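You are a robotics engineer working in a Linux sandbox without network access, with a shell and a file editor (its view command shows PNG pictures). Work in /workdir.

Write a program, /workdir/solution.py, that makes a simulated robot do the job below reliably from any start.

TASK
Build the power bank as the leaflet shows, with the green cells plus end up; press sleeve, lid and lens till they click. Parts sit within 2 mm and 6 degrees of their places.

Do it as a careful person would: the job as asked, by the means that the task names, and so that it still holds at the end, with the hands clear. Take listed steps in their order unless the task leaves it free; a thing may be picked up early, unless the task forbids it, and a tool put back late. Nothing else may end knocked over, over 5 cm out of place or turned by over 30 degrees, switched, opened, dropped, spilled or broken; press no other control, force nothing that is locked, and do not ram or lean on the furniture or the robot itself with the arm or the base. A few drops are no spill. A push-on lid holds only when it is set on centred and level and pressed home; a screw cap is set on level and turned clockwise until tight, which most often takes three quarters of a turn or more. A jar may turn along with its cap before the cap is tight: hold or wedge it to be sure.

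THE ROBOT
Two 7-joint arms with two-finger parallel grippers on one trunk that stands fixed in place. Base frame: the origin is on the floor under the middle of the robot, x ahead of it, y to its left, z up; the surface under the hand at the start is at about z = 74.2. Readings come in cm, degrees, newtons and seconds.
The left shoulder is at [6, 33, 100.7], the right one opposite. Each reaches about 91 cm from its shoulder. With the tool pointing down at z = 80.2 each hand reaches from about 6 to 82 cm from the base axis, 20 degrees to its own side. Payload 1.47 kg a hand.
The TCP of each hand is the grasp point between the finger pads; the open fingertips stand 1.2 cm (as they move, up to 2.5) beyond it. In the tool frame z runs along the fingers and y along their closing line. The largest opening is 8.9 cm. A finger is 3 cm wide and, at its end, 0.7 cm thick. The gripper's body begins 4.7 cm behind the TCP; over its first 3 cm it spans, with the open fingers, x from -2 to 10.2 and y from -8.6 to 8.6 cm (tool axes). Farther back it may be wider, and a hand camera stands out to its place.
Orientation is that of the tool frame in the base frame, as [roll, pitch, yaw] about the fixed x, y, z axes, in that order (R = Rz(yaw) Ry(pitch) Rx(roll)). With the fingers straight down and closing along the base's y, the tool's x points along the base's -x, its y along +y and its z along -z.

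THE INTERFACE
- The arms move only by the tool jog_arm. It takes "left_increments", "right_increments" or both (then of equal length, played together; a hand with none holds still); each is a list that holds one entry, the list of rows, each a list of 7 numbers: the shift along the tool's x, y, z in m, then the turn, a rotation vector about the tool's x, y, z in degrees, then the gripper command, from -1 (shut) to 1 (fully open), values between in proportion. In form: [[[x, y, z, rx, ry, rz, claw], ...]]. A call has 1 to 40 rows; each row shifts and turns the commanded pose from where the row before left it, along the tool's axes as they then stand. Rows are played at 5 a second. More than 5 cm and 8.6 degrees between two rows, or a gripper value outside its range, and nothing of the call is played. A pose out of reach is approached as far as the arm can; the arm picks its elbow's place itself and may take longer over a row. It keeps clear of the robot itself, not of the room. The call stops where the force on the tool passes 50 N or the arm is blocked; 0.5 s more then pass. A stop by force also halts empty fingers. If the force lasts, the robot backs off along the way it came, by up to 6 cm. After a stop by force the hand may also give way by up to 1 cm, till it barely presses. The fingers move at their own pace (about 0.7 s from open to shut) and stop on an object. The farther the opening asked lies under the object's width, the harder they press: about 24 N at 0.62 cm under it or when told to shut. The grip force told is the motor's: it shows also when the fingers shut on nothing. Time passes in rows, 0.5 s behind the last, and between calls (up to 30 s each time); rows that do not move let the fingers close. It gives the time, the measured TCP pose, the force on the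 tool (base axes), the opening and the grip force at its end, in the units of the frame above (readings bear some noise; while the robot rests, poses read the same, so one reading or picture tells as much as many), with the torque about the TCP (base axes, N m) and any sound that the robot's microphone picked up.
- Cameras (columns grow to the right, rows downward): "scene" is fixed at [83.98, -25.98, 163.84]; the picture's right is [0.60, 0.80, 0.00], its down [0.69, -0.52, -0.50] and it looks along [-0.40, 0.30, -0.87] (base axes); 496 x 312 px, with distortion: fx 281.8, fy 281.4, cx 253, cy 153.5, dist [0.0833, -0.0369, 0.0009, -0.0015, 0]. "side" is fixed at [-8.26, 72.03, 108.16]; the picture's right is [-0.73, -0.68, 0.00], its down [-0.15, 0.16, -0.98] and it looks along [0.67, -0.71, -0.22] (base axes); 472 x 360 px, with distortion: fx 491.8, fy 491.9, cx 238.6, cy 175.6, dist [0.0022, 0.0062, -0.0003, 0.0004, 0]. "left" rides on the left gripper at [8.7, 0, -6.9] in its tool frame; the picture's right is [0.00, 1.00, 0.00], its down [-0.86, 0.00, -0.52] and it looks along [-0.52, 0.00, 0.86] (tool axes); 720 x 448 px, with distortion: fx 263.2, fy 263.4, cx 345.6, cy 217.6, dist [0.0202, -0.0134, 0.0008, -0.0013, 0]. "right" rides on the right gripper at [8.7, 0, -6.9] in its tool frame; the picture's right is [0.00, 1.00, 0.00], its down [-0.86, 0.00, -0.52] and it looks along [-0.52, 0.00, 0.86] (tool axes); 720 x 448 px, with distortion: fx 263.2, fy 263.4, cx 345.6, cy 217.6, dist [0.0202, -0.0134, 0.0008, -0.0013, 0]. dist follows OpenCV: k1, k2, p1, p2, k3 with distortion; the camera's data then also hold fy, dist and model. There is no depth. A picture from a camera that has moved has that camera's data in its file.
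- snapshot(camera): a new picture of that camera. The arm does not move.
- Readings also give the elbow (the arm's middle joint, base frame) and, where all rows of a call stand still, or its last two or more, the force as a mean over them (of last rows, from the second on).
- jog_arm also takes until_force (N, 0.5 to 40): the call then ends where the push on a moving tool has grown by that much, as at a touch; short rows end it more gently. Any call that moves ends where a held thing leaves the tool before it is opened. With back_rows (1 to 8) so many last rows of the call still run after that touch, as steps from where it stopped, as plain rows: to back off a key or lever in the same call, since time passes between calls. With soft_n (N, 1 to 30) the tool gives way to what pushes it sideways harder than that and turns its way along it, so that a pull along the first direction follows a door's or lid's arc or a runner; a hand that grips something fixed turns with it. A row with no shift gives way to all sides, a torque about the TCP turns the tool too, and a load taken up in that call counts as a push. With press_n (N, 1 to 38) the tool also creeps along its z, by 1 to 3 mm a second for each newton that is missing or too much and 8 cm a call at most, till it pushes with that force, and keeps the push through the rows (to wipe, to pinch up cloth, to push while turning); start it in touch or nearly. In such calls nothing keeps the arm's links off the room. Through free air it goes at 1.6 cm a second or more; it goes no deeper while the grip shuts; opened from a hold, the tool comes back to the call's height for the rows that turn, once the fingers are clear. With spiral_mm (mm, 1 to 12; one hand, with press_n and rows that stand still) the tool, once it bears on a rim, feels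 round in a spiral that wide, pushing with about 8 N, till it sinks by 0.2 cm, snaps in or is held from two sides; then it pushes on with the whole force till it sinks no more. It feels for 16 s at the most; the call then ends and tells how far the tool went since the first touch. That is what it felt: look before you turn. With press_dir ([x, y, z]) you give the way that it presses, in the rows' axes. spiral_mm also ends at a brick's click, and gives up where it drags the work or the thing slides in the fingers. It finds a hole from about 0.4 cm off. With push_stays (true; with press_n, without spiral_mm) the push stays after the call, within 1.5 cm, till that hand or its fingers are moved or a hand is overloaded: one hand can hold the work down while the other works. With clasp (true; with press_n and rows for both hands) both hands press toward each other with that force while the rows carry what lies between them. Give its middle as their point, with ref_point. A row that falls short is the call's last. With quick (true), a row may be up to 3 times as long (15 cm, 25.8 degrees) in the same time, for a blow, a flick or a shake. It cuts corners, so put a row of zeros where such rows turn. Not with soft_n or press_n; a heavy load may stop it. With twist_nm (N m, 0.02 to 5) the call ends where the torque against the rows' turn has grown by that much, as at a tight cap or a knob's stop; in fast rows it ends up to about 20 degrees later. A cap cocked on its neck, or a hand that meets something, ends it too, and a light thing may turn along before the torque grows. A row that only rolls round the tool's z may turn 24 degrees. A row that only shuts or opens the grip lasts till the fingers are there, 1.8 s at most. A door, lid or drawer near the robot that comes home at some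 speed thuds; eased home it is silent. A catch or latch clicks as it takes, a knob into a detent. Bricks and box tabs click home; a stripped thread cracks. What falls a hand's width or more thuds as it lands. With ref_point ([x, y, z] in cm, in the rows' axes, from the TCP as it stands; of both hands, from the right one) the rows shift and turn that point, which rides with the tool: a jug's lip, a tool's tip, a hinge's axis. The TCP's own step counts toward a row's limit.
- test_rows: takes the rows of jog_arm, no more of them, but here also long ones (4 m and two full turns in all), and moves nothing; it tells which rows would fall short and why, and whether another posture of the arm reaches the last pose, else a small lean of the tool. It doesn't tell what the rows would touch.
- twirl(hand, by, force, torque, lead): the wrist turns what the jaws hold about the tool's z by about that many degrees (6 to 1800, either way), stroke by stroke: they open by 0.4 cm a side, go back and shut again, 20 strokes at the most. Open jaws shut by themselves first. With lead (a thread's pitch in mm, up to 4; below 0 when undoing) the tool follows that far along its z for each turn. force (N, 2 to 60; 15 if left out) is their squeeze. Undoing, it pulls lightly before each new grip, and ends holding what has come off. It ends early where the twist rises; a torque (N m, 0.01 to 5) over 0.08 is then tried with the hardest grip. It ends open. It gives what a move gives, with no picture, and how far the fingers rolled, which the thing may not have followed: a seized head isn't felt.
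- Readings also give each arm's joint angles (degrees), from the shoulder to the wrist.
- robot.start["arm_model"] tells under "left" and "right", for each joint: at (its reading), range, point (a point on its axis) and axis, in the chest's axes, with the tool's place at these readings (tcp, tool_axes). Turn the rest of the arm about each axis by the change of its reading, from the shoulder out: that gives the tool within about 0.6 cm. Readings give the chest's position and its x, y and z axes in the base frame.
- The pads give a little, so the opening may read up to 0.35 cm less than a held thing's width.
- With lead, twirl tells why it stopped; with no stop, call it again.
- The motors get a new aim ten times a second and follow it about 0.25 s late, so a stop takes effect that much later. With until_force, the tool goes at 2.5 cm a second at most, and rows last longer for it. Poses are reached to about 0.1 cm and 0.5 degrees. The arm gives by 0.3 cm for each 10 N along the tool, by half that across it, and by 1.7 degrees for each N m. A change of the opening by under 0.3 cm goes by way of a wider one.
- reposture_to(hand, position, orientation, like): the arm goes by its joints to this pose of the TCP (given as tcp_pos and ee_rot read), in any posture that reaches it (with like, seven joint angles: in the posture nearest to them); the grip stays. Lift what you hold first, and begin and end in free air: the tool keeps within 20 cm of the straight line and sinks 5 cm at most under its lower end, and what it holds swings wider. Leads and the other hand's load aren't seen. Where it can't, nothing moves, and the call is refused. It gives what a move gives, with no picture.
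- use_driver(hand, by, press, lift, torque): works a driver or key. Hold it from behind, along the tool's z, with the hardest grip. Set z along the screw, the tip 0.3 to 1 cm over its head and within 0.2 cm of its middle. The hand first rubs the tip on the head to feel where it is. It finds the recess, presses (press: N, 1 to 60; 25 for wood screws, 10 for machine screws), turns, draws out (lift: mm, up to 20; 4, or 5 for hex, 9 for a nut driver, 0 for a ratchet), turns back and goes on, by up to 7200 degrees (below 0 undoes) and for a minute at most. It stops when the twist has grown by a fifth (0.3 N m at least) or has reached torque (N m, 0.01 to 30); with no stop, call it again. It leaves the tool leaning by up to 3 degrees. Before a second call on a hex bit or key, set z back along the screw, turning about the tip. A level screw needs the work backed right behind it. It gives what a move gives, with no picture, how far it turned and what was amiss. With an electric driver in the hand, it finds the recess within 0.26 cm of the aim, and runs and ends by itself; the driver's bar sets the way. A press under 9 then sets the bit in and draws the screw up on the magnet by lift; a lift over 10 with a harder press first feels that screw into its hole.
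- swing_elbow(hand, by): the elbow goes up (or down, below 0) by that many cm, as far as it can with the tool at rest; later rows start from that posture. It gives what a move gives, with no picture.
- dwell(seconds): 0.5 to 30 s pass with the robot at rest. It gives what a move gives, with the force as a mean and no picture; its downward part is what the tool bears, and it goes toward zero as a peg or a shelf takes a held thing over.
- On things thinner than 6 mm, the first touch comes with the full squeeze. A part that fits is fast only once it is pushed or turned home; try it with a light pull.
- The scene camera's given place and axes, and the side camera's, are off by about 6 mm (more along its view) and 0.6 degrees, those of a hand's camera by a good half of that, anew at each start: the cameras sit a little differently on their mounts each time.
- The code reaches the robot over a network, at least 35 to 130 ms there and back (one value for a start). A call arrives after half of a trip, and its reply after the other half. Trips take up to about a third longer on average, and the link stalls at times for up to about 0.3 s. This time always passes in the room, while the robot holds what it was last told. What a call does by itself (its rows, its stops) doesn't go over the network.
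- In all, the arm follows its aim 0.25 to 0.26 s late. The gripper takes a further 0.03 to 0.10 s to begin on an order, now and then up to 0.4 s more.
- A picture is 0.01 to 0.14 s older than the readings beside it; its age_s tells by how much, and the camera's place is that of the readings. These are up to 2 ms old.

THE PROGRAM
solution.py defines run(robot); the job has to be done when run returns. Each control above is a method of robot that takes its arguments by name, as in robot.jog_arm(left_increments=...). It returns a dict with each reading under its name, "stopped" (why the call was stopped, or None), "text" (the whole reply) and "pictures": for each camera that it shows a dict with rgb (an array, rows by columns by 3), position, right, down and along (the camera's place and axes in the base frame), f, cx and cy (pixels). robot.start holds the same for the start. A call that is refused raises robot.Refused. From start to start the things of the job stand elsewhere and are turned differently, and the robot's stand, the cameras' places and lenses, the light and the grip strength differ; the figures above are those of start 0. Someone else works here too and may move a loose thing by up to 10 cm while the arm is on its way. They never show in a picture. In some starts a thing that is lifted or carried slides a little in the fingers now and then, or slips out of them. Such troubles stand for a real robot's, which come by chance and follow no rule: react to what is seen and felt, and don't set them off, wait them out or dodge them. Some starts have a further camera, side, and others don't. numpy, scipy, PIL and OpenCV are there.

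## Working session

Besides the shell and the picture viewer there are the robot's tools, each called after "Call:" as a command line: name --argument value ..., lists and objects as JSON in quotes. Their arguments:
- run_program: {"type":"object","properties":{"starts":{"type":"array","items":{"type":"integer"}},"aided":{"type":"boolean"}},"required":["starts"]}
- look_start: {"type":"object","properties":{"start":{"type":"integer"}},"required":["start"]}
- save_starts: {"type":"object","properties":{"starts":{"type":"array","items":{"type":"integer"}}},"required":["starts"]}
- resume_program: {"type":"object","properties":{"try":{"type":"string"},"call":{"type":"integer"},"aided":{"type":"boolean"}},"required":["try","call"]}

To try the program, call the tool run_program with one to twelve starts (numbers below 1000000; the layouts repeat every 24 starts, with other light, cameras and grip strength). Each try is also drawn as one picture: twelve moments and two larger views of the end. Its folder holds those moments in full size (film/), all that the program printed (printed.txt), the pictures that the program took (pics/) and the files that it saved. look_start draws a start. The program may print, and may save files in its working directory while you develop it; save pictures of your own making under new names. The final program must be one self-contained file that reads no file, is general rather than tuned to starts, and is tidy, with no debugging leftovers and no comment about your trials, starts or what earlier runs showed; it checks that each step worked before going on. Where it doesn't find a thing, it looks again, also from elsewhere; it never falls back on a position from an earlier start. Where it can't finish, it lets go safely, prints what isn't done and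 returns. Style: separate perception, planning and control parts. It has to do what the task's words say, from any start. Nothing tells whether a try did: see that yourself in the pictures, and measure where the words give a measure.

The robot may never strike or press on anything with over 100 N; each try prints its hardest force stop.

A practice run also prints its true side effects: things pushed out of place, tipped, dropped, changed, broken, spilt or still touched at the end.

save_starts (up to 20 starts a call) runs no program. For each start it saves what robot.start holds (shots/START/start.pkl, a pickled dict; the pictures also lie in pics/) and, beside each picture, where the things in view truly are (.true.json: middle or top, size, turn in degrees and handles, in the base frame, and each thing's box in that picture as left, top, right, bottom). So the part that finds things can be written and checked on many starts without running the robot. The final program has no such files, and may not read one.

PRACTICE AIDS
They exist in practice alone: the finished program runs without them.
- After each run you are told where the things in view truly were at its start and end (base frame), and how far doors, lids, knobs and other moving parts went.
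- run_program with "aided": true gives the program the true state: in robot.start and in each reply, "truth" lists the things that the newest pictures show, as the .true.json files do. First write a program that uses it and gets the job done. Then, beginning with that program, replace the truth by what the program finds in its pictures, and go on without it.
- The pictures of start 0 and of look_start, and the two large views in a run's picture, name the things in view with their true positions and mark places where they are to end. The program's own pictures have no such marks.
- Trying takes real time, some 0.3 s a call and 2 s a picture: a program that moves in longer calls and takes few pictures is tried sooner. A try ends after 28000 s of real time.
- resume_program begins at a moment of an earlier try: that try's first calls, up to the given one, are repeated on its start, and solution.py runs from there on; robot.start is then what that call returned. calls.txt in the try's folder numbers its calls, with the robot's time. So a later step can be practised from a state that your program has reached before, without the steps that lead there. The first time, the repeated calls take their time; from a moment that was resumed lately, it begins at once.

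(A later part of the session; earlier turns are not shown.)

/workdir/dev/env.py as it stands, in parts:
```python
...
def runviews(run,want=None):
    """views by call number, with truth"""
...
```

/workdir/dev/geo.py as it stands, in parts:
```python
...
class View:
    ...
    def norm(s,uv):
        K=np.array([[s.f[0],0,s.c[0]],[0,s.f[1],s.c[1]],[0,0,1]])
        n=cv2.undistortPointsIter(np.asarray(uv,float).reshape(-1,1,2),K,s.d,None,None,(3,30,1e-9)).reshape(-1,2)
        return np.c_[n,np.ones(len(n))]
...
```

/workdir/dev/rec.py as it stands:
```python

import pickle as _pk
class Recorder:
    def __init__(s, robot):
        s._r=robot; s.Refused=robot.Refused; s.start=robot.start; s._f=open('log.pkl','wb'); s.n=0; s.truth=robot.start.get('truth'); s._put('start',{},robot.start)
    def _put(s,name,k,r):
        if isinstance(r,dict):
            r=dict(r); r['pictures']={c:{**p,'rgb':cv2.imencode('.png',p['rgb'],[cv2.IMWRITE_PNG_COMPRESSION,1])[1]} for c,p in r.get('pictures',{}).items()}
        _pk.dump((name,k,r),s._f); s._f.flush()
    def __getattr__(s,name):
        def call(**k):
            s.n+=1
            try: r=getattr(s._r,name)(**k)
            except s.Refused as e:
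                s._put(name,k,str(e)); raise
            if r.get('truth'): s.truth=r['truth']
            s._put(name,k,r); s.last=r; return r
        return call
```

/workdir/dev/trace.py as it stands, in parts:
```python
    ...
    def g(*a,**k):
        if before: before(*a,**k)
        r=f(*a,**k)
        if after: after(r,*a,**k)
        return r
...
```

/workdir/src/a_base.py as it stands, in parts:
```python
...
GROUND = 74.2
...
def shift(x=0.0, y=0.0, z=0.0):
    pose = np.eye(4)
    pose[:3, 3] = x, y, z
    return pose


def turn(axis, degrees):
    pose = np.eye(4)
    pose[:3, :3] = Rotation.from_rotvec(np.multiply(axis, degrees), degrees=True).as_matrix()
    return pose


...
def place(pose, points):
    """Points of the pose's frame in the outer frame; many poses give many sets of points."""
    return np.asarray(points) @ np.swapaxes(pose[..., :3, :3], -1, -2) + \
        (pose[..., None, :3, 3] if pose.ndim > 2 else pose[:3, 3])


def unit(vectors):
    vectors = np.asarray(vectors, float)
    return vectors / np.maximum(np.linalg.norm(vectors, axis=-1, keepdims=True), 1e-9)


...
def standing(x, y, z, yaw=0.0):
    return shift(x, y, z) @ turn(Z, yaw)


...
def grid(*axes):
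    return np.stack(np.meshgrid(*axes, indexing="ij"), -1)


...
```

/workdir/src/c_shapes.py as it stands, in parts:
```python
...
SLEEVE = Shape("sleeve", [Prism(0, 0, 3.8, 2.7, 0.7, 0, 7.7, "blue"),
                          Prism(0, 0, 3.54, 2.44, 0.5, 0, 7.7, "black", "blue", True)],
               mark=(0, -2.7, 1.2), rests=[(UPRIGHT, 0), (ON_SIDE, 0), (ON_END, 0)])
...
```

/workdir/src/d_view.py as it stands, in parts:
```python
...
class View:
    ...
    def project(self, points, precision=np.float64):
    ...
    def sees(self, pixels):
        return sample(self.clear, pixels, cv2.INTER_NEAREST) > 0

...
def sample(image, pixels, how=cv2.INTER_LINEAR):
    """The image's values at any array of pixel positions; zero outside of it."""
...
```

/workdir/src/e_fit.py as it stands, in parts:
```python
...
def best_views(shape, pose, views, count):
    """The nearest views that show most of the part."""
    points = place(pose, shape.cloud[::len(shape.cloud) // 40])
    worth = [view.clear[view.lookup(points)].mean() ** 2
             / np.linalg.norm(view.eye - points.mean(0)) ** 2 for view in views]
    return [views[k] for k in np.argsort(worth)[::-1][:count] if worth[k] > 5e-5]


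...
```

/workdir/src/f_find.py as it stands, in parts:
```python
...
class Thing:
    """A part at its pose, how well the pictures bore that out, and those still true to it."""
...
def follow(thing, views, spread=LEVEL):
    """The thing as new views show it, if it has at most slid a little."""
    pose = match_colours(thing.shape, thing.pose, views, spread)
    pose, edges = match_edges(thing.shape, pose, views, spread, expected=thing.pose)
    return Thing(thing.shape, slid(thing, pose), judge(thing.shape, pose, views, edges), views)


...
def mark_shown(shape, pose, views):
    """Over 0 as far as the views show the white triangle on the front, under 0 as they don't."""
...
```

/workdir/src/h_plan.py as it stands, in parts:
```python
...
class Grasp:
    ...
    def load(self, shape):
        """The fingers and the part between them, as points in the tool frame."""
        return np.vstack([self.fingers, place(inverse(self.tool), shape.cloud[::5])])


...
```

View /workdir/dev/m.png

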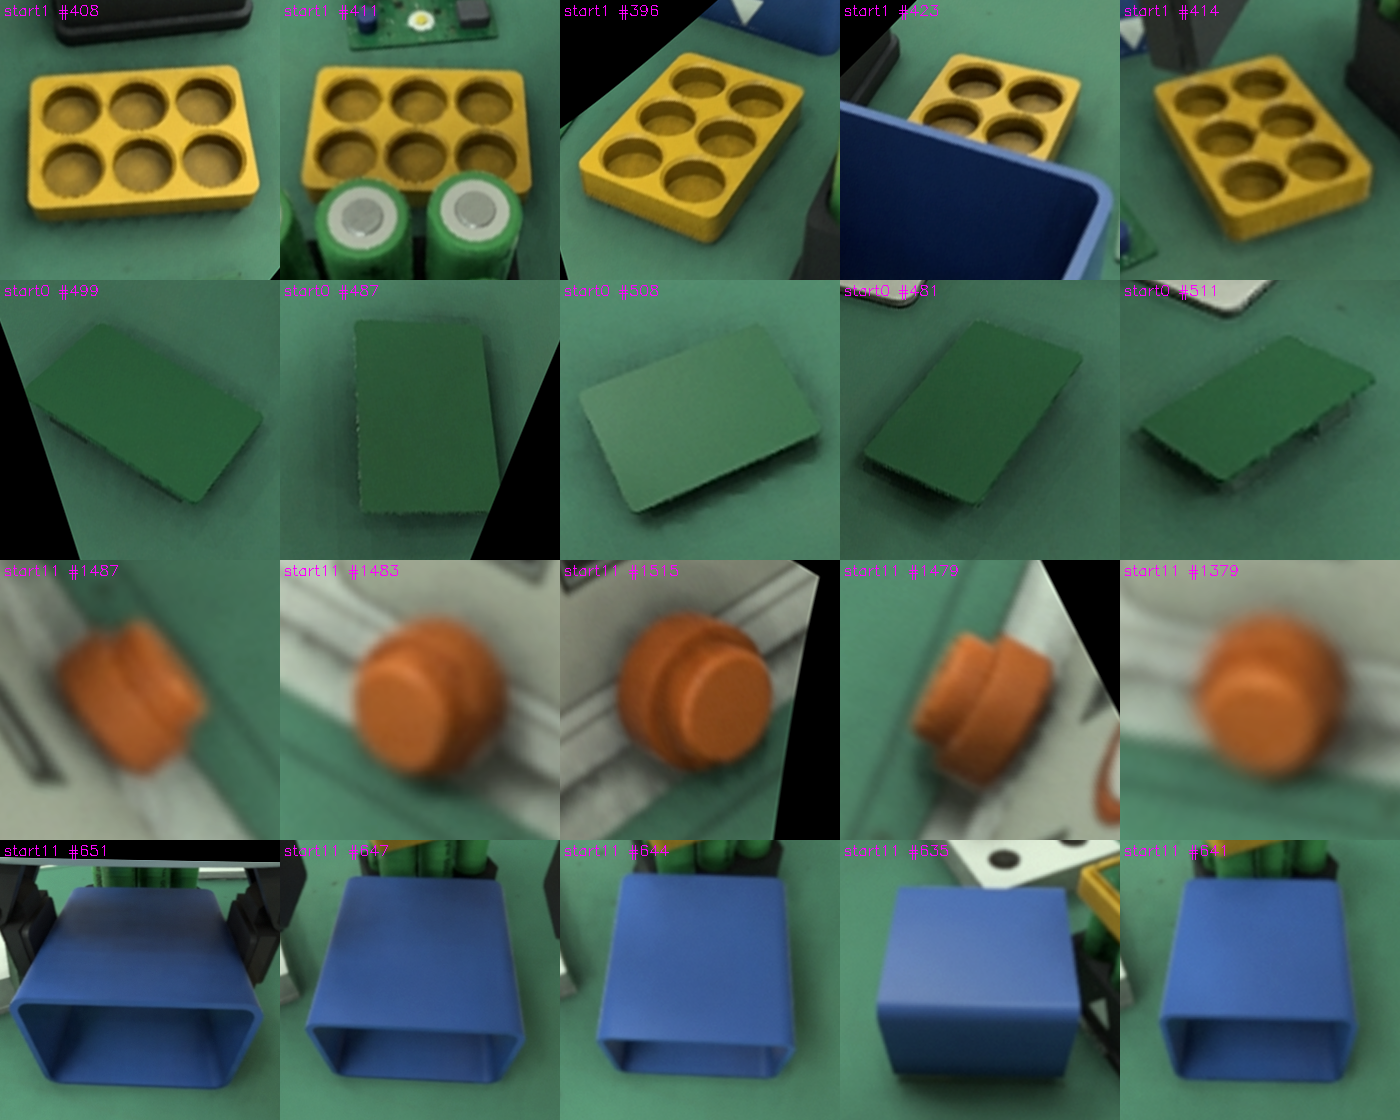

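```bash
cd /workdir && cat > dev/t1.py <<'EOF'
from env import *
ims=[]
for run,rng,P in (('029_start11',(0,76),standing(77.0,-39.1,GROUND,106)),('029_start13',(0,63),standing(40,-4.3,GROUND,75)),('029_start0',(0,63),standing(37,-12.4,GROUND,-7))):
    L=load('runs/'+run,False); ks=[i for i,(n,k,r) in enumerate(L) if n=='snapshot' and rng[0]<=i<=rng[1]]; del L
    V=list(runviews('runs/'+run,ks).values()); P=follow(Thing(SLEEVE,P),best_views(SLEEVE,P,V,6)).pose
    for Q in (P,P@turn(Z,180)):
        c=place(Q,[0,-2.7,3.8]); V.sort(key=lambda v:-(unit(v.eye-c)@-Q[:3,1])/np.linalg.norm(v.eye-c)*v.sees(v.project(c+np.array([3*Z,-3*Z]))).all())
        v=V[0]; g=grid(np.linspace(8,-0.3,250),np.linspace(-3.8,3.8,228)); pts=np.stack([g[...,1],0*g[...,0]-2.7,g[...,0]],-1)
        ims.append(np.uint8(np.clip(sample(v.rgb,v.project(place(Q,pts)))*v.gain*1.2,0,255)))
    E=shift(z=SLEEVE.height)@turn(Y,180)
    print(run,[round(float(mark_shown(SLEEVE,P@e@t,V)),2) for e in (np.eye(4),E) for t in (np.eye(4),turn(Z,180))])
cv2.imwrite('dev/m.png',np.hstack(ims)[...,::-1])
EOF
python dev/t1.py
```

```text
029_start11 [0.0, -0.45, 0.0, -0.39]
029_start13 [0.31, -0.3, -0.33, -0.52]
029_start0 [0.07, -0.33, -0.12, -0.51]
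```

View /workdir/dev/m.png

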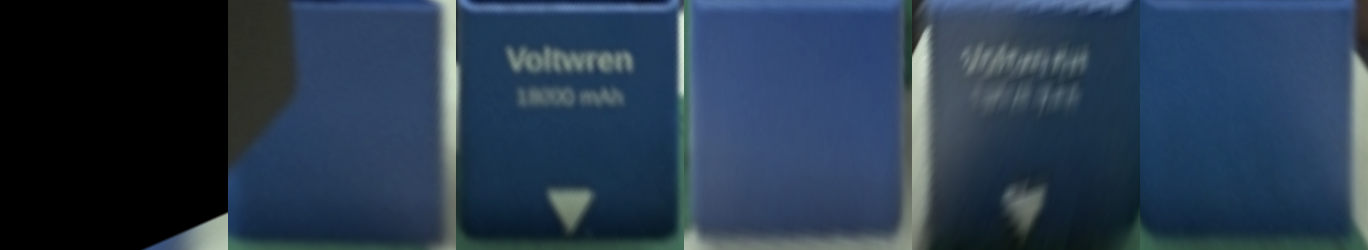

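```bash
cd /workdir && wc -l src/* && cat build.sh && cat src/a_base.py src/b_hand.py src/c_shapes.py
```

```text
   118 src/a_base.py
    47 src/b_hand.py
   263 src/c_shapes.py
   253 src/d_view.py
   217 src/e_fit.py
   197 src/f_find.py
   235 src/g_scene.py
   425 src/h_plan.py
   142 src/i_control.py
   412 src/j_task.py
  2309 total
#!/bin/bash
# ./build.sh        -> final solution.py ;  ./build.sh dev [extra.py] -> with recorder and trace
cd /workdir; cat src/[a-z]_*.py > solution.py
if [ "$1" = dev ]; then cat dev/rec.py dev/trace.py $2 >> solution.py; fi
python -c "import ast;ast.parse(open('solution.py').read())" && wc -l solution.py
"""Builds the power bank of the leaflet: foot, six green cells, cap, board, sleeve, lid, lens.

The file has five parts: geometry, the shapes of the things, perception, planning and control.
Lengths are in cm and angles in degrees. A pose is a 4 x 4 matrix, in the base frame unless
its name says otherwise. A part's own frame lies in the middle of its underside, with x along
its long side and its front towards -y.
"""
import copy
import functools
import itertools
from dataclasses import dataclass, field, replace

import cv2
import numpy as np
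from scipy import ndimage
from scipy.spatial import ConvexHull
from scipy.spatial.transform import Rotation

# ======================================================================================
# Geometry
# ======================================================================================

GROUND = 74.2
BARE_TABLE = GROUND - 0.2
X, Y, Z = np.eye(3)


def shift(x=0.0, y=0.0, z=0.0):
    pose = np.eye(4)
    pose[:3, 3] = x, y, z
    return pose


def turn(axis, degrees):
    pose = np.eye(4)
    pose[:3, :3] = Rotation.from_rotvec(np.multiply(axis, degrees), degrees=True).as_matrix()
    return pose


def motion(steps):
    """The poses for rows of three shifts and a rotation vector in degrees."""
    steps = np.asarray(steps, float)
    poses = np.zeros(steps.shape[:-1] + (4, 4))
    poses[..., :3, :3] = Rotation.from_rotvec(steps[..., 3:], degrees=True).as_matrix()
    poses[..., :3, 3] = steps[..., :3]
    poses[..., 3, 3] = 1
    return poses


def step_of(pose):
    """The inverse of motion() for one pose."""
    return np.r_[pose[:3, 3], Rotation.from_matrix(pose[:3, :3]).as_rotvec(degrees=True)]


def inverse(pose):
    return np.linalg.inv(pose)


def place(pose, points):
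    """Points of the pose's frame in the outer frame; many poses give many sets of points."""
    return np.asarray(points) @ np.swapaxes(pose[..., :3, :3], -1, -2) + \
        (pose[..., None, :3, 3] if pose.ndim > 2 else pose[:3, 3])


def unit(vectors):
    vectors = np.asarray(vectors, float)
    return vectors / np.maximum(np.linalg.norm(vectors, axis=-1, keepdims=True), 1e-9)


def wrap(degrees):
    return (degrees + 180) % 360 - 180


def yaw_of(pose):
    return np.degrees(np.arctan2(pose[1, 0], pose[0, 0]))


def tilt_of(pose):
    return np.degrees(np.arccos(np.clip(pose[2, 2], -1, 1)))


def apart(a, b):
    """The distance of two poses as seen from above."""
    return float(np.linalg.norm(a[:2, 3] - b[:2, 3]))


def angle_between(a, b):
    return float(np.linalg.norm(step_of(inverse(a) @ b)[3:]))


def untwisted(pose, like):
    """The pose turned about its own z, to come as near as it can to another."""
    seen = like[:3, :3].T @ pose[:3, :3]
    return pose @ turn(Z, np.degrees(np.arctan2(seen[0, 1] - seen[1, 0], seen[0, 0] + seen[1, 1])))


def upon(face):
    """The turn that takes z into another direction."""
    axis = np.cross(Z, face)
    return turn(unit(axis) if axis.any() else X, np.degrees(np.arccos(np.clip(face[2], -1, 1))))


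def standing(x, y, z, yaw=0.0):
    return shift(x, y, z) @ turn(Z, yaw)


def pointing_down(x, y, z, yaw, pitch=0.0, roll=0.0):
    """A tool pose. At yaw 0 the camera is on the robot's side; pitch lowers the camera."""
    return standing(x, y, z, yaw) @ turn(Y, -pitch) @ turn(X, roll) @ np.diag([-1.0, 1, -1, 1])


def grid(*axes):
    return np.stack(np.meshgrid(*axes, indexing="ij"), -1)


def ramp(values, zero, one):
    return np.clip((values - zero) / (one - zero), 0, 1)


# ======================================================================================
# Shapes
# ======================================================================================

WIDE = 8.9
PAD = 1.5


def fingertip(opening):
    """How far the fingertips stand beyond the TCP: they swing on links as they open."""
    return np.sqrt(5.5 ** 2 - (opening / 2 - 0.885) ** 2) - 3.0


def block(near, far, spacing):
    """Points on the skin of a solid between two rectangles (x0, x1, y0, y1, z)."""
    near, far = np.array(near, float), np.array(far, float)
    spans = [max(r[1] - r[0] for r in (near, far)), max(r[3] - r[2] for r in (near, far)),
             np.abs(far - near).max()]
    shares = grid(*(np.linspace(0, 1, int(np.ceil(span / spacing)) + 1) for span in spans))
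    shares = shares[((shares == 0) | (shares == 1)).any(-1)]
    r = near + shares[:, 2:] * (far - near)
    return np.c_[r[:, 0] + shares[:, 0] * (r[:, 1] - r[:, 0]),
                 r[:, 2] + shares[:, 1] * (r[:, 3] - r[:, 2]), r[:, 4]]


def finger_pieces(opening):
    """Both fingers with their links, as convex clouds of points in the tool frame."""
    y, tip = opening / 2, fingertip(opening)
    out, back = 5.5 + 0.37 * opening, -3.6 - 0.33 * opening
    one = [block((-PAD, PAD, y, y + 0.7, tip), (-PAD, PAD, y, y + 0.8, tip - 4.6), 0.5),
           block((-0.9, 0.9, y + 0.7, y + 1.4, tip - 0.9),
                 (-0.9, 0.9, y + 0.7, y + 1.4, tip - 4.6), 0.7),
           block((-1.45, 1.45, y + 0.2, y + 1.7, tip - 4.0),
                 (-1.45, 1.45, min(y, 3.0), out, back), 0.9),
           block((-0.8, 0.8, 4.0, out, back), (-0.8, 0.8, 4.0, 5.5, back - 3), 1.0)]
    return one + [piece * [1, -1, 1] for piece in one]


PALM = block((-2.0, 2.6, -4.6, 4.6, -4.4), (-2.3, 3.1, -5.4, 5.4, -6.0), 1.0)
HAND_BACK = np.vstack([
    block((-2.3, 3.1, -5.4, 5.4, -6.0), (-3.8, 3.9, -4.8, 4.8, -17.0), 1.3),
    block((-5.7, -3.2, -1.8, 1.8, -7.7), (-5.7, -3.2, -1.8, 1.8, -12.5), 1.0),
    block((7.4, 11.2, -1.6, 1.6, -6.0), (7.4, 11.2, -1.6, 1.6, -10.0), 1.0),
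    block((7.0, 8.5, -0.6, 0.6, -8.2), (3.5, 4.5, -0.6, 0.6, -11.5), 1.0),
    block((-5.0, 5.0, -5.0, 5.0, -17.0), (-9.0, 9.0, -9.0, 9.0, -27.0), 2.5)])

# Colours of faces that look up, in a picture that is scaled to give the mat its own colour.
PALETTE = {"mat": (70, 115, 90), "white": (200, 200, 190), "metal": (160, 160, 160),
           "grey": (60, 60, 60), "black": (15, 15, 15), "green": (85, 185, 90),
           "pcb": (42, 100, 58), "yellow": (200, 140, 35), "orange": (185, 90, 40),
           "blue": (40, 65, 125)}
COLOURS = list(PALETTE)


@dataclass(frozen=True)
class Prism:
    """An upright solid with rounded corners, or a hollow; `on` is the colour around it."""
    x: float
    y: float
    half_x: float
    half_y: float
    corner: float
    bottom: float
    top: float
    colour: str
    on: str = "mat"
    hollow: bool = False

    def moved(self, x, y, z):
        return replace(self, x=self.x + x, y=self.y + y, bottom=self.bottom + z, top=self.top + z)

    def covers(self, x, y):
        dx = np.maximum(np.abs(x - self.x) - self.half_x + self.corner, 0)
        dy = np.maximum(np.abs(y - self.y) - self.half_y + self.corner, 0)
        return dx * dx + dy * dy <= self.corner ** 2

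    def centre_of_corner(self, outward):
        core = np.array([self.half_x, self.half_y]) - self.corner
        return np.array([self.x, self.y]) + np.sign(outward) * core

    def outline(self, spacing=0.22):
        """Points round the prism as seen from above, and their outward directions."""
        count = 4 * int(np.pi * self.corner / 2 / spacing + 0.45)
        angles = (np.arange(count) + 0.5) * 2 * np.pi / max(count, 1)
        outward = np.c_[np.cos(angles), np.sin(angles)]
        points = [self.centre_of_corner(outward) + self.corner * outward]
        normals = [outward]
        half = np.array([self.half_x, self.half_y])
        for axis, sign in itertools.product((0, 1), (1, -1)):
            straight = half[1 - axis] - self.corner
            along = np.linspace(-straight, straight, int(2 * straight / spacing) + 2)[1:-1]
            normal = sign * np.eye(2)[axis]
            points.append([self.x, self.y] + normal * half + np.outer(along, np.eye(2)[1 - axis]))
            normals.append(np.tile(normal, (len(along), 1)))
        return np.vstack(points), np.vstack(normals)


def disc(x, y, radius, bottom, top, colour, on="mat", hollow=False):
    return Prism(x, y, radius, radius, radius, bottom, top, colour, on, hollow)


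UPRIGHT, ON_SIDE, ON_END, OVERTURNED = np.eye(4), turn(X, 90), turn(Y, 90), turn(X, 180)


class Shape:
    """What a part looks like from any side, and the room it takes.

    `mark` is the place of a triangle on its front; `rests` are the attitudes and the heights
    over the mat in which it is looked for.
    """

    CELL = 0.05

    def __init__(self, name, prisms, mark=None, rests=((UPRIGHT, 0),)):
        self.name, self.prisms, self.mark, self.rests = name, prisms, mark, rests
        self.colour = COLOURS.index(prisms[0].colour)
        self.round = all(p.x == p.y == 0 and p.corner == p.half_x for p in prisms)
        self.twofold = abs(sum(p.y for p in prisms)) < 0.01
        self.half = np.max([(abs(p.x) + p.half_x, abs(p.y) + p.half_y) for p in prisms], 0)
        self.height = max(p.top for p in prisms)
        self.middle = Z * self.height / 2
        self.radius = np.linalg.norm([*self.half, self.height / 2])
        self.origin = -np.r_[self.half, 0] - 3.5 * self.CELL
        x, y, z = (np.arange(low, high + 0.2, self.CELL)
                   for low, high in zip(self.origin, [*self.half, self.height]))
        self.voxels = np.zeros((len(x), len(y), len(z)), np.uint8)
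        for p in prisms:
            low, high = np.searchsorted(z, [p.bottom, p.top + p.hollow / 10])
            layers = self.voxels[:, :, low:high]
            layers[p.covers(x[:, None], y)] = 0 if p.hollow else COLOURS.index(p.colour) + 1
        solid = self.voxels > 0
        where = np.argwhere(solid & ~ndimage.binary_erosion(solid))
        where = where[where.sum(1) % 3 == 0]
        self.skin = self.origin + where * self.CELL
        self.skin_colours = self.voxels[tuple(where.T)] - 1
        self.cloud = self.skin[np.unique(where // 5, axis=0, return_index=True)[1]]
        self.hull = self.skin[ConvexHull(self.skin).vertices]
        self.templates = {}

    def contains(self, points):
        index = np.rint((points - self.origin) / self.CELL).astype(int)
        index = np.clip(index, 0, np.array(self.voxels.shape) - 1)
        return self.voxels[index[..., 0], index[..., 1], index[..., 2]] > 0

    def resting(self, attitude, lift=0.0):
        """The pose in which it lies on the mat in that attitude, its middle over the origin."""
        turned = attitude @ shift(*-self.middle)
        return shift(z=GROUND + lift - place(turned, self.hull)[:, 2].min()) @ turned

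    def face_up(self, pose):
        """The direction, in its own frame, that is upward in the rest nearest to a pose."""
        up = pose[2, :3]
        if self.round and abs(up[2]) < 0.7:
            return unit(up * [1, 1, 0])
        return np.where(np.arange(3) == np.abs(up).argmax(), np.sign(up), 0)

    def template(self, towards):
        """Points seen from a direction, and their colours (-1 for those beside the part)."""
        towards = tuple(np.rint(4 * unit(towards)).astype(int))
        if towards not in self.templates:
            ahead = unit(towards)
            right = unit(np.cross(ahead, [0.31, 0.17, 0.05]))
            cell = 0.15
            size = int(2 * self.radius / cell) + 12
            order = np.argsort(self.skin @ ahead)
            basis = np.array([right, np.cross(ahead, right)])
            at = np.rint((self.skin[order] - self.middle) @ basis.T / cell).astype(int) + size // 2
            nearest = np.full((size, size), -1)
            nearest[at[:, 0], at[:, 1]] = order
            gap, source = ndimage.distance_transform_edt(nearest < 0, return_indices=True)
            offset = np.moveaxis(np.indices((size, size)) - source, 0, -1) * cell
            chosen = nearest[source[0], source[1]]
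            points = self.skin[chosen] + offset @ basis
            colours = np.where(gap == 0, self.skin_colours[chosen].astype(int), -1)
            inner = ndimage.binary_erosion(nearest >= 0)
            rim = inner & ~ndimage.binary_erosion(inner, iterations=3)
            groups = [((gap > 0.9) & (gap < 3), -1)]
            groups += [(zone & (colours == colour), colour) for colour in range(len(COLOURS))
                       for zone in (rim, inner & ~rim)]
            rows = []
            for group, colour in groups:
                if group.sum() > 3:
                    count = int(min(group.sum(), 2.6 * np.sqrt(group.sum())))
                    rows.append(np.c_[np.random.default_rng(0).permutation(points[group])[:count],
                                      np.full(count, colour)])
            rows = np.vstack(rows)
            self.templates[towards] = rows[:, :3], rows[:, 3].astype(int)
        return self.templates[towards]

    def probes(self, rest):
        """Points that show from above and aslant in a rest, by their colour; and a ring round."""
        ways = [Z, 1.3 * Z + X, 1.3 * Z - X, 1.3 * Z + Y, 1.3 * Z - Y]
        templates = [self.template(way @ rest[:3, :3]) for way in ways]
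        points, colours = (np.concatenate(column) for column in zip(*templates))
        random = np.random.default_rng(0)
        groups = {colour: random.permutation(points[colours == colour])[
            :int(2.5 * np.sqrt((colours == colour).sum()))] for colour in set(colours) - {-1}}
        ring = templates[0][0][templates[0][1] < 0]
        nearest = self.cloud[np.linalg.norm(ring[:, None] - self.cloud, axis=-1).argmin(1)]
        away = (ring - nearest) @ rest[:3, :3].T * [1, 1, 0]
        return groups, ring + 0.5 * unit(away) @ rest[:3, :3]

    def edges(self, eye):
        """The edges that show from a place.

        Returns points, tangents, outward directions, the normals of the faces within, the
        prisms' numbers, and whether the prism's own wall shows beyond the edge.
        """
        rows = []
        for number, p in enumerate(self.prisms):
            if p.colour == p.on:
                continue
            flat, normal = p.outline()
            outward = np.c_[normal, 0 * normal[:, 0]]
            tall = p.top - p.bottom > 0.3 and not p.hollow
            front = (((eye[:2] - flat) * normal).sum(1) > 0) & tall
            for level, up in ((p.top, Z), (p.bottom, -Z))[:1 + tall]:
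                points = np.c_[flat, np.full(len(flat), level)]
                face, axial = (eye - points[0]) @ up > 0, np.tile(up, (len(flat), 1))
                wall = (unit(eye - points) * outward).sum(1) * (p.top - p.bottom) > 0.2
                probes = points + 0.08 * (outward * (-1 if p.hollow else 1) + (up if face else Z))
                rows.append(np.c_[points, np.cross(Z, outward), outward if face else axial,
                                  axial if face else outward, probes, np.full(len(flat), number),
                                  front & face][~front | wall & (p.half_x > 1) if face else front])
            to_eye = eye[:2] - [p.x, p.y]
            if p.top - p.bottom > 1.2 and not p.hollow and np.linalg.norm(to_eye) > 2 * p.half_x:
                levels = np.arange(p.bottom + 0.3, p.top - 0.2, 0.25)
                for sign in (1, -1):
                    centre = p.centre_of_corner(sign * np.array([-to_eye[1], to_eye[0]]))
                    line = eye[:2] - centre
                    angle = np.arctan2(line[1], line[0]) + \
                        sign * np.arccos(p.corner / np.linalg.norm(line))
                    out = np.array([np.cos(angle), np.sin(angle), 0])
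                    rows += [[np.r_[point, Z, out, out, point + 0.08 * out, number, 0]]
                             for point in np.r_[centre, 0] + p.corner * out + np.outer(levels, Z)]
        rows = np.vstack(rows)
        probes = rows[:, 12:15]
        march = probes + unit(eye - probes) * np.arange(0, 2 * self.radius, 0.1)[:, None, None]
        rows = rows[~self.contains(march).any(0)]
        return *np.split(rows[:, :12], 4, axis=1), rows[:, 15].astype(int), rows[:, 16] > 0


HOLES = [(x, y) for y in (1.1, -1.1) for x in (-2.2, 0.0, 2.2)]
FOOT = Shape("foot", [Prism(0, 0, 3.5, 2.4, 0.45, 0, 3.6, "black"),
                      Prism(0, 0, 3.8, 2.7, 0.7, 0.1, 0.75, "black"),
                      Prism(0, 0, 3.45, 2.35, 0.45, 3.5, 3.6, "grey", "grey")]
             + [disc(x, y, 0.96, 0.75, 3.55, "black", "grey", True) for x, y in HOLES]
             + [disc(x, y, 0.49, 0.7, 0.85, "metal", "black") for x, y in HOLES],
             mark=(0, -2.4, 1.9))
CELL = Shape("green cell", [disc(0, 0, 0.9, 0, 6.4, "green"),
                            disc(0, 0, 0.66, 6.33, 6.44, "white", "green")],
             rests=[(UPRIGHT, 0), (ON_END, -0.1), (turn(Y, 62), -0.1)])
END_FOR_END = shift(z=CELL.height) @ turn(X, 180)
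CELL_PACK = Shape("cells", [prism.moved(x, y, 0) for x, y in HOLES for prism in CELL.prisms])
CAP = Shape("cap", [Prism(0, 0, 3.5, 2.4, 0.45, 0, 1.08, "yellow"),
                    Prism(0, 0, 3.15, 2.15, 0.1, 1.08, 1.35, "yellow", "yellow"),
                    Prism(0, 0, 3.0, 2.0, 0.1, 1.08, 1.35, "yellow", "yellow", True)]
            + [Prism(0, y, 2.6, 0.35, 0.03, 1.0, 1.1, "metal", "yellow") for y in (-1.1, 1.1)])
BOARD = Shape("board", [Prism(0, 0, 2.93, 1.93, 0.2, 0, 0.1, "pcb"),
                        disc(0, 0.8, 0.52, 0.1, 0.27, "white", "pcb"),
                        disc(0, 0.8, 0.22, 0.2, 0.29, "yellow", "white"),
                        Prism(-2.0, 0.89, 0.63, 0.63, 0.2, 0.1, 0.61, "grey", "pcb"),
                        disc(2.1, 0.9, 0.37, 0.1, 0.88, "blue", "pcb")]
              + [Prism(x, -1.03, 0.71, 0.37, 0.05, bottom, top, colour, "pcb")
                 for x in (-1.6, 1.6)
                 for bottom, top, colour in ((0.1, 1.2, "pcb"), (1.2, 1.29, "metal"))],
              rests=[(UPRIGHT, 0), (UPRIGHT, 0.6), (UPRIGHT, 1.2)])
SLEEVE = Shape("sleeve", [Prism(0, 0, 3.8, 2.7, 0.7, 0, 7.7, "blue"),
                          Prism(0, 0, 3.54, 2.44, 0.5, 0, 7.7, "black", "blue", True)],
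               mark=(0, -2.7, 1.2), rests=[(UPRIGHT, 0), (ON_SIDE, 0), (ON_END, 0)])
LID = Shape("lid", [Prism(0, 0, 3.82, 2.72, 0.72, 0.3, 1.0, "white"),
                    Prism(0, 0, 3.5, 2.4, 0.45, 0, 0.3, "white", "white"),
                    disc(0, 0.8, 0.9, 0, 1.0, "black", "white", True)]
            + [Prism(x, -1.0, 0.71, 0.36, 0.03, 0, 1.0, "black", "white", True)
               for x in (-1.6, 1.6)])
LENS = Shape("lens", [disc(0, 0, 1.2, 0.6, 1.43, "orange"), disc(0, 0, 0.88, 0, 0.6, "orange"),
                      disc(0, 0, 0.93, 1.35, 1.44, "metal", "orange")])

RACK_HOLES = [(x, y) for x in (-7.2, -2.4, 2.4, 7.2) for y in (-2.4, 2.4)]
RACK = Shape("rack", [Prism(0, 0, 9.5, 4.6, 0.1, 0, 2.3, "white")]
             + [disc(x, y, 0.98, 0.5, 2.3, "grey", "white", True) for x, y in RACK_HOLES])
LEAFLET_WIDTH, LEAFLET_HEIGHT, LEAFLET_LEAN = 42.0, 27.0, 66.0


@dataclass(frozen=True)
class Step:
    """One part's place in the foot's frame, and how it gets there.

    At `entry` over its seat it begins to fit into or round the others. It is let go `drop` over
    its seat, or else pressed down with `force`. A part that the fingers hold off its middle
    would tip on a rim, so only those with `feel` are pushed about to find their way in.
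    `catches` is the number of catches that hold once the part is home.
    """
    shape: Shape
    seat: tuple
    entry: float
    force: float = 5.0
    drop: float = 0.0
    catches: int = 0
    feel: bool = True


STEPS = [Step(FOOT, (0, 0, 0), 0),
         *(Step(CELL, (x, y, 0.75), 2.85, drop=1.6) for x, y in HOLES),
         Step(CAP, (0, 0, 6.5), 0.75),
         Step(BOARD, (0, 0, 7.6), 0.3, feel=False),
         Step(SLEEVE, (0, 0, 0.8), 7.05, force=20, catches=1),
         Step(LID, (0, 0, 8.2), 0.7, force=24, catches=2),
         Step(LENS, (0, 0.8, 8.6), 0.6, force=20, catches=3)]
```

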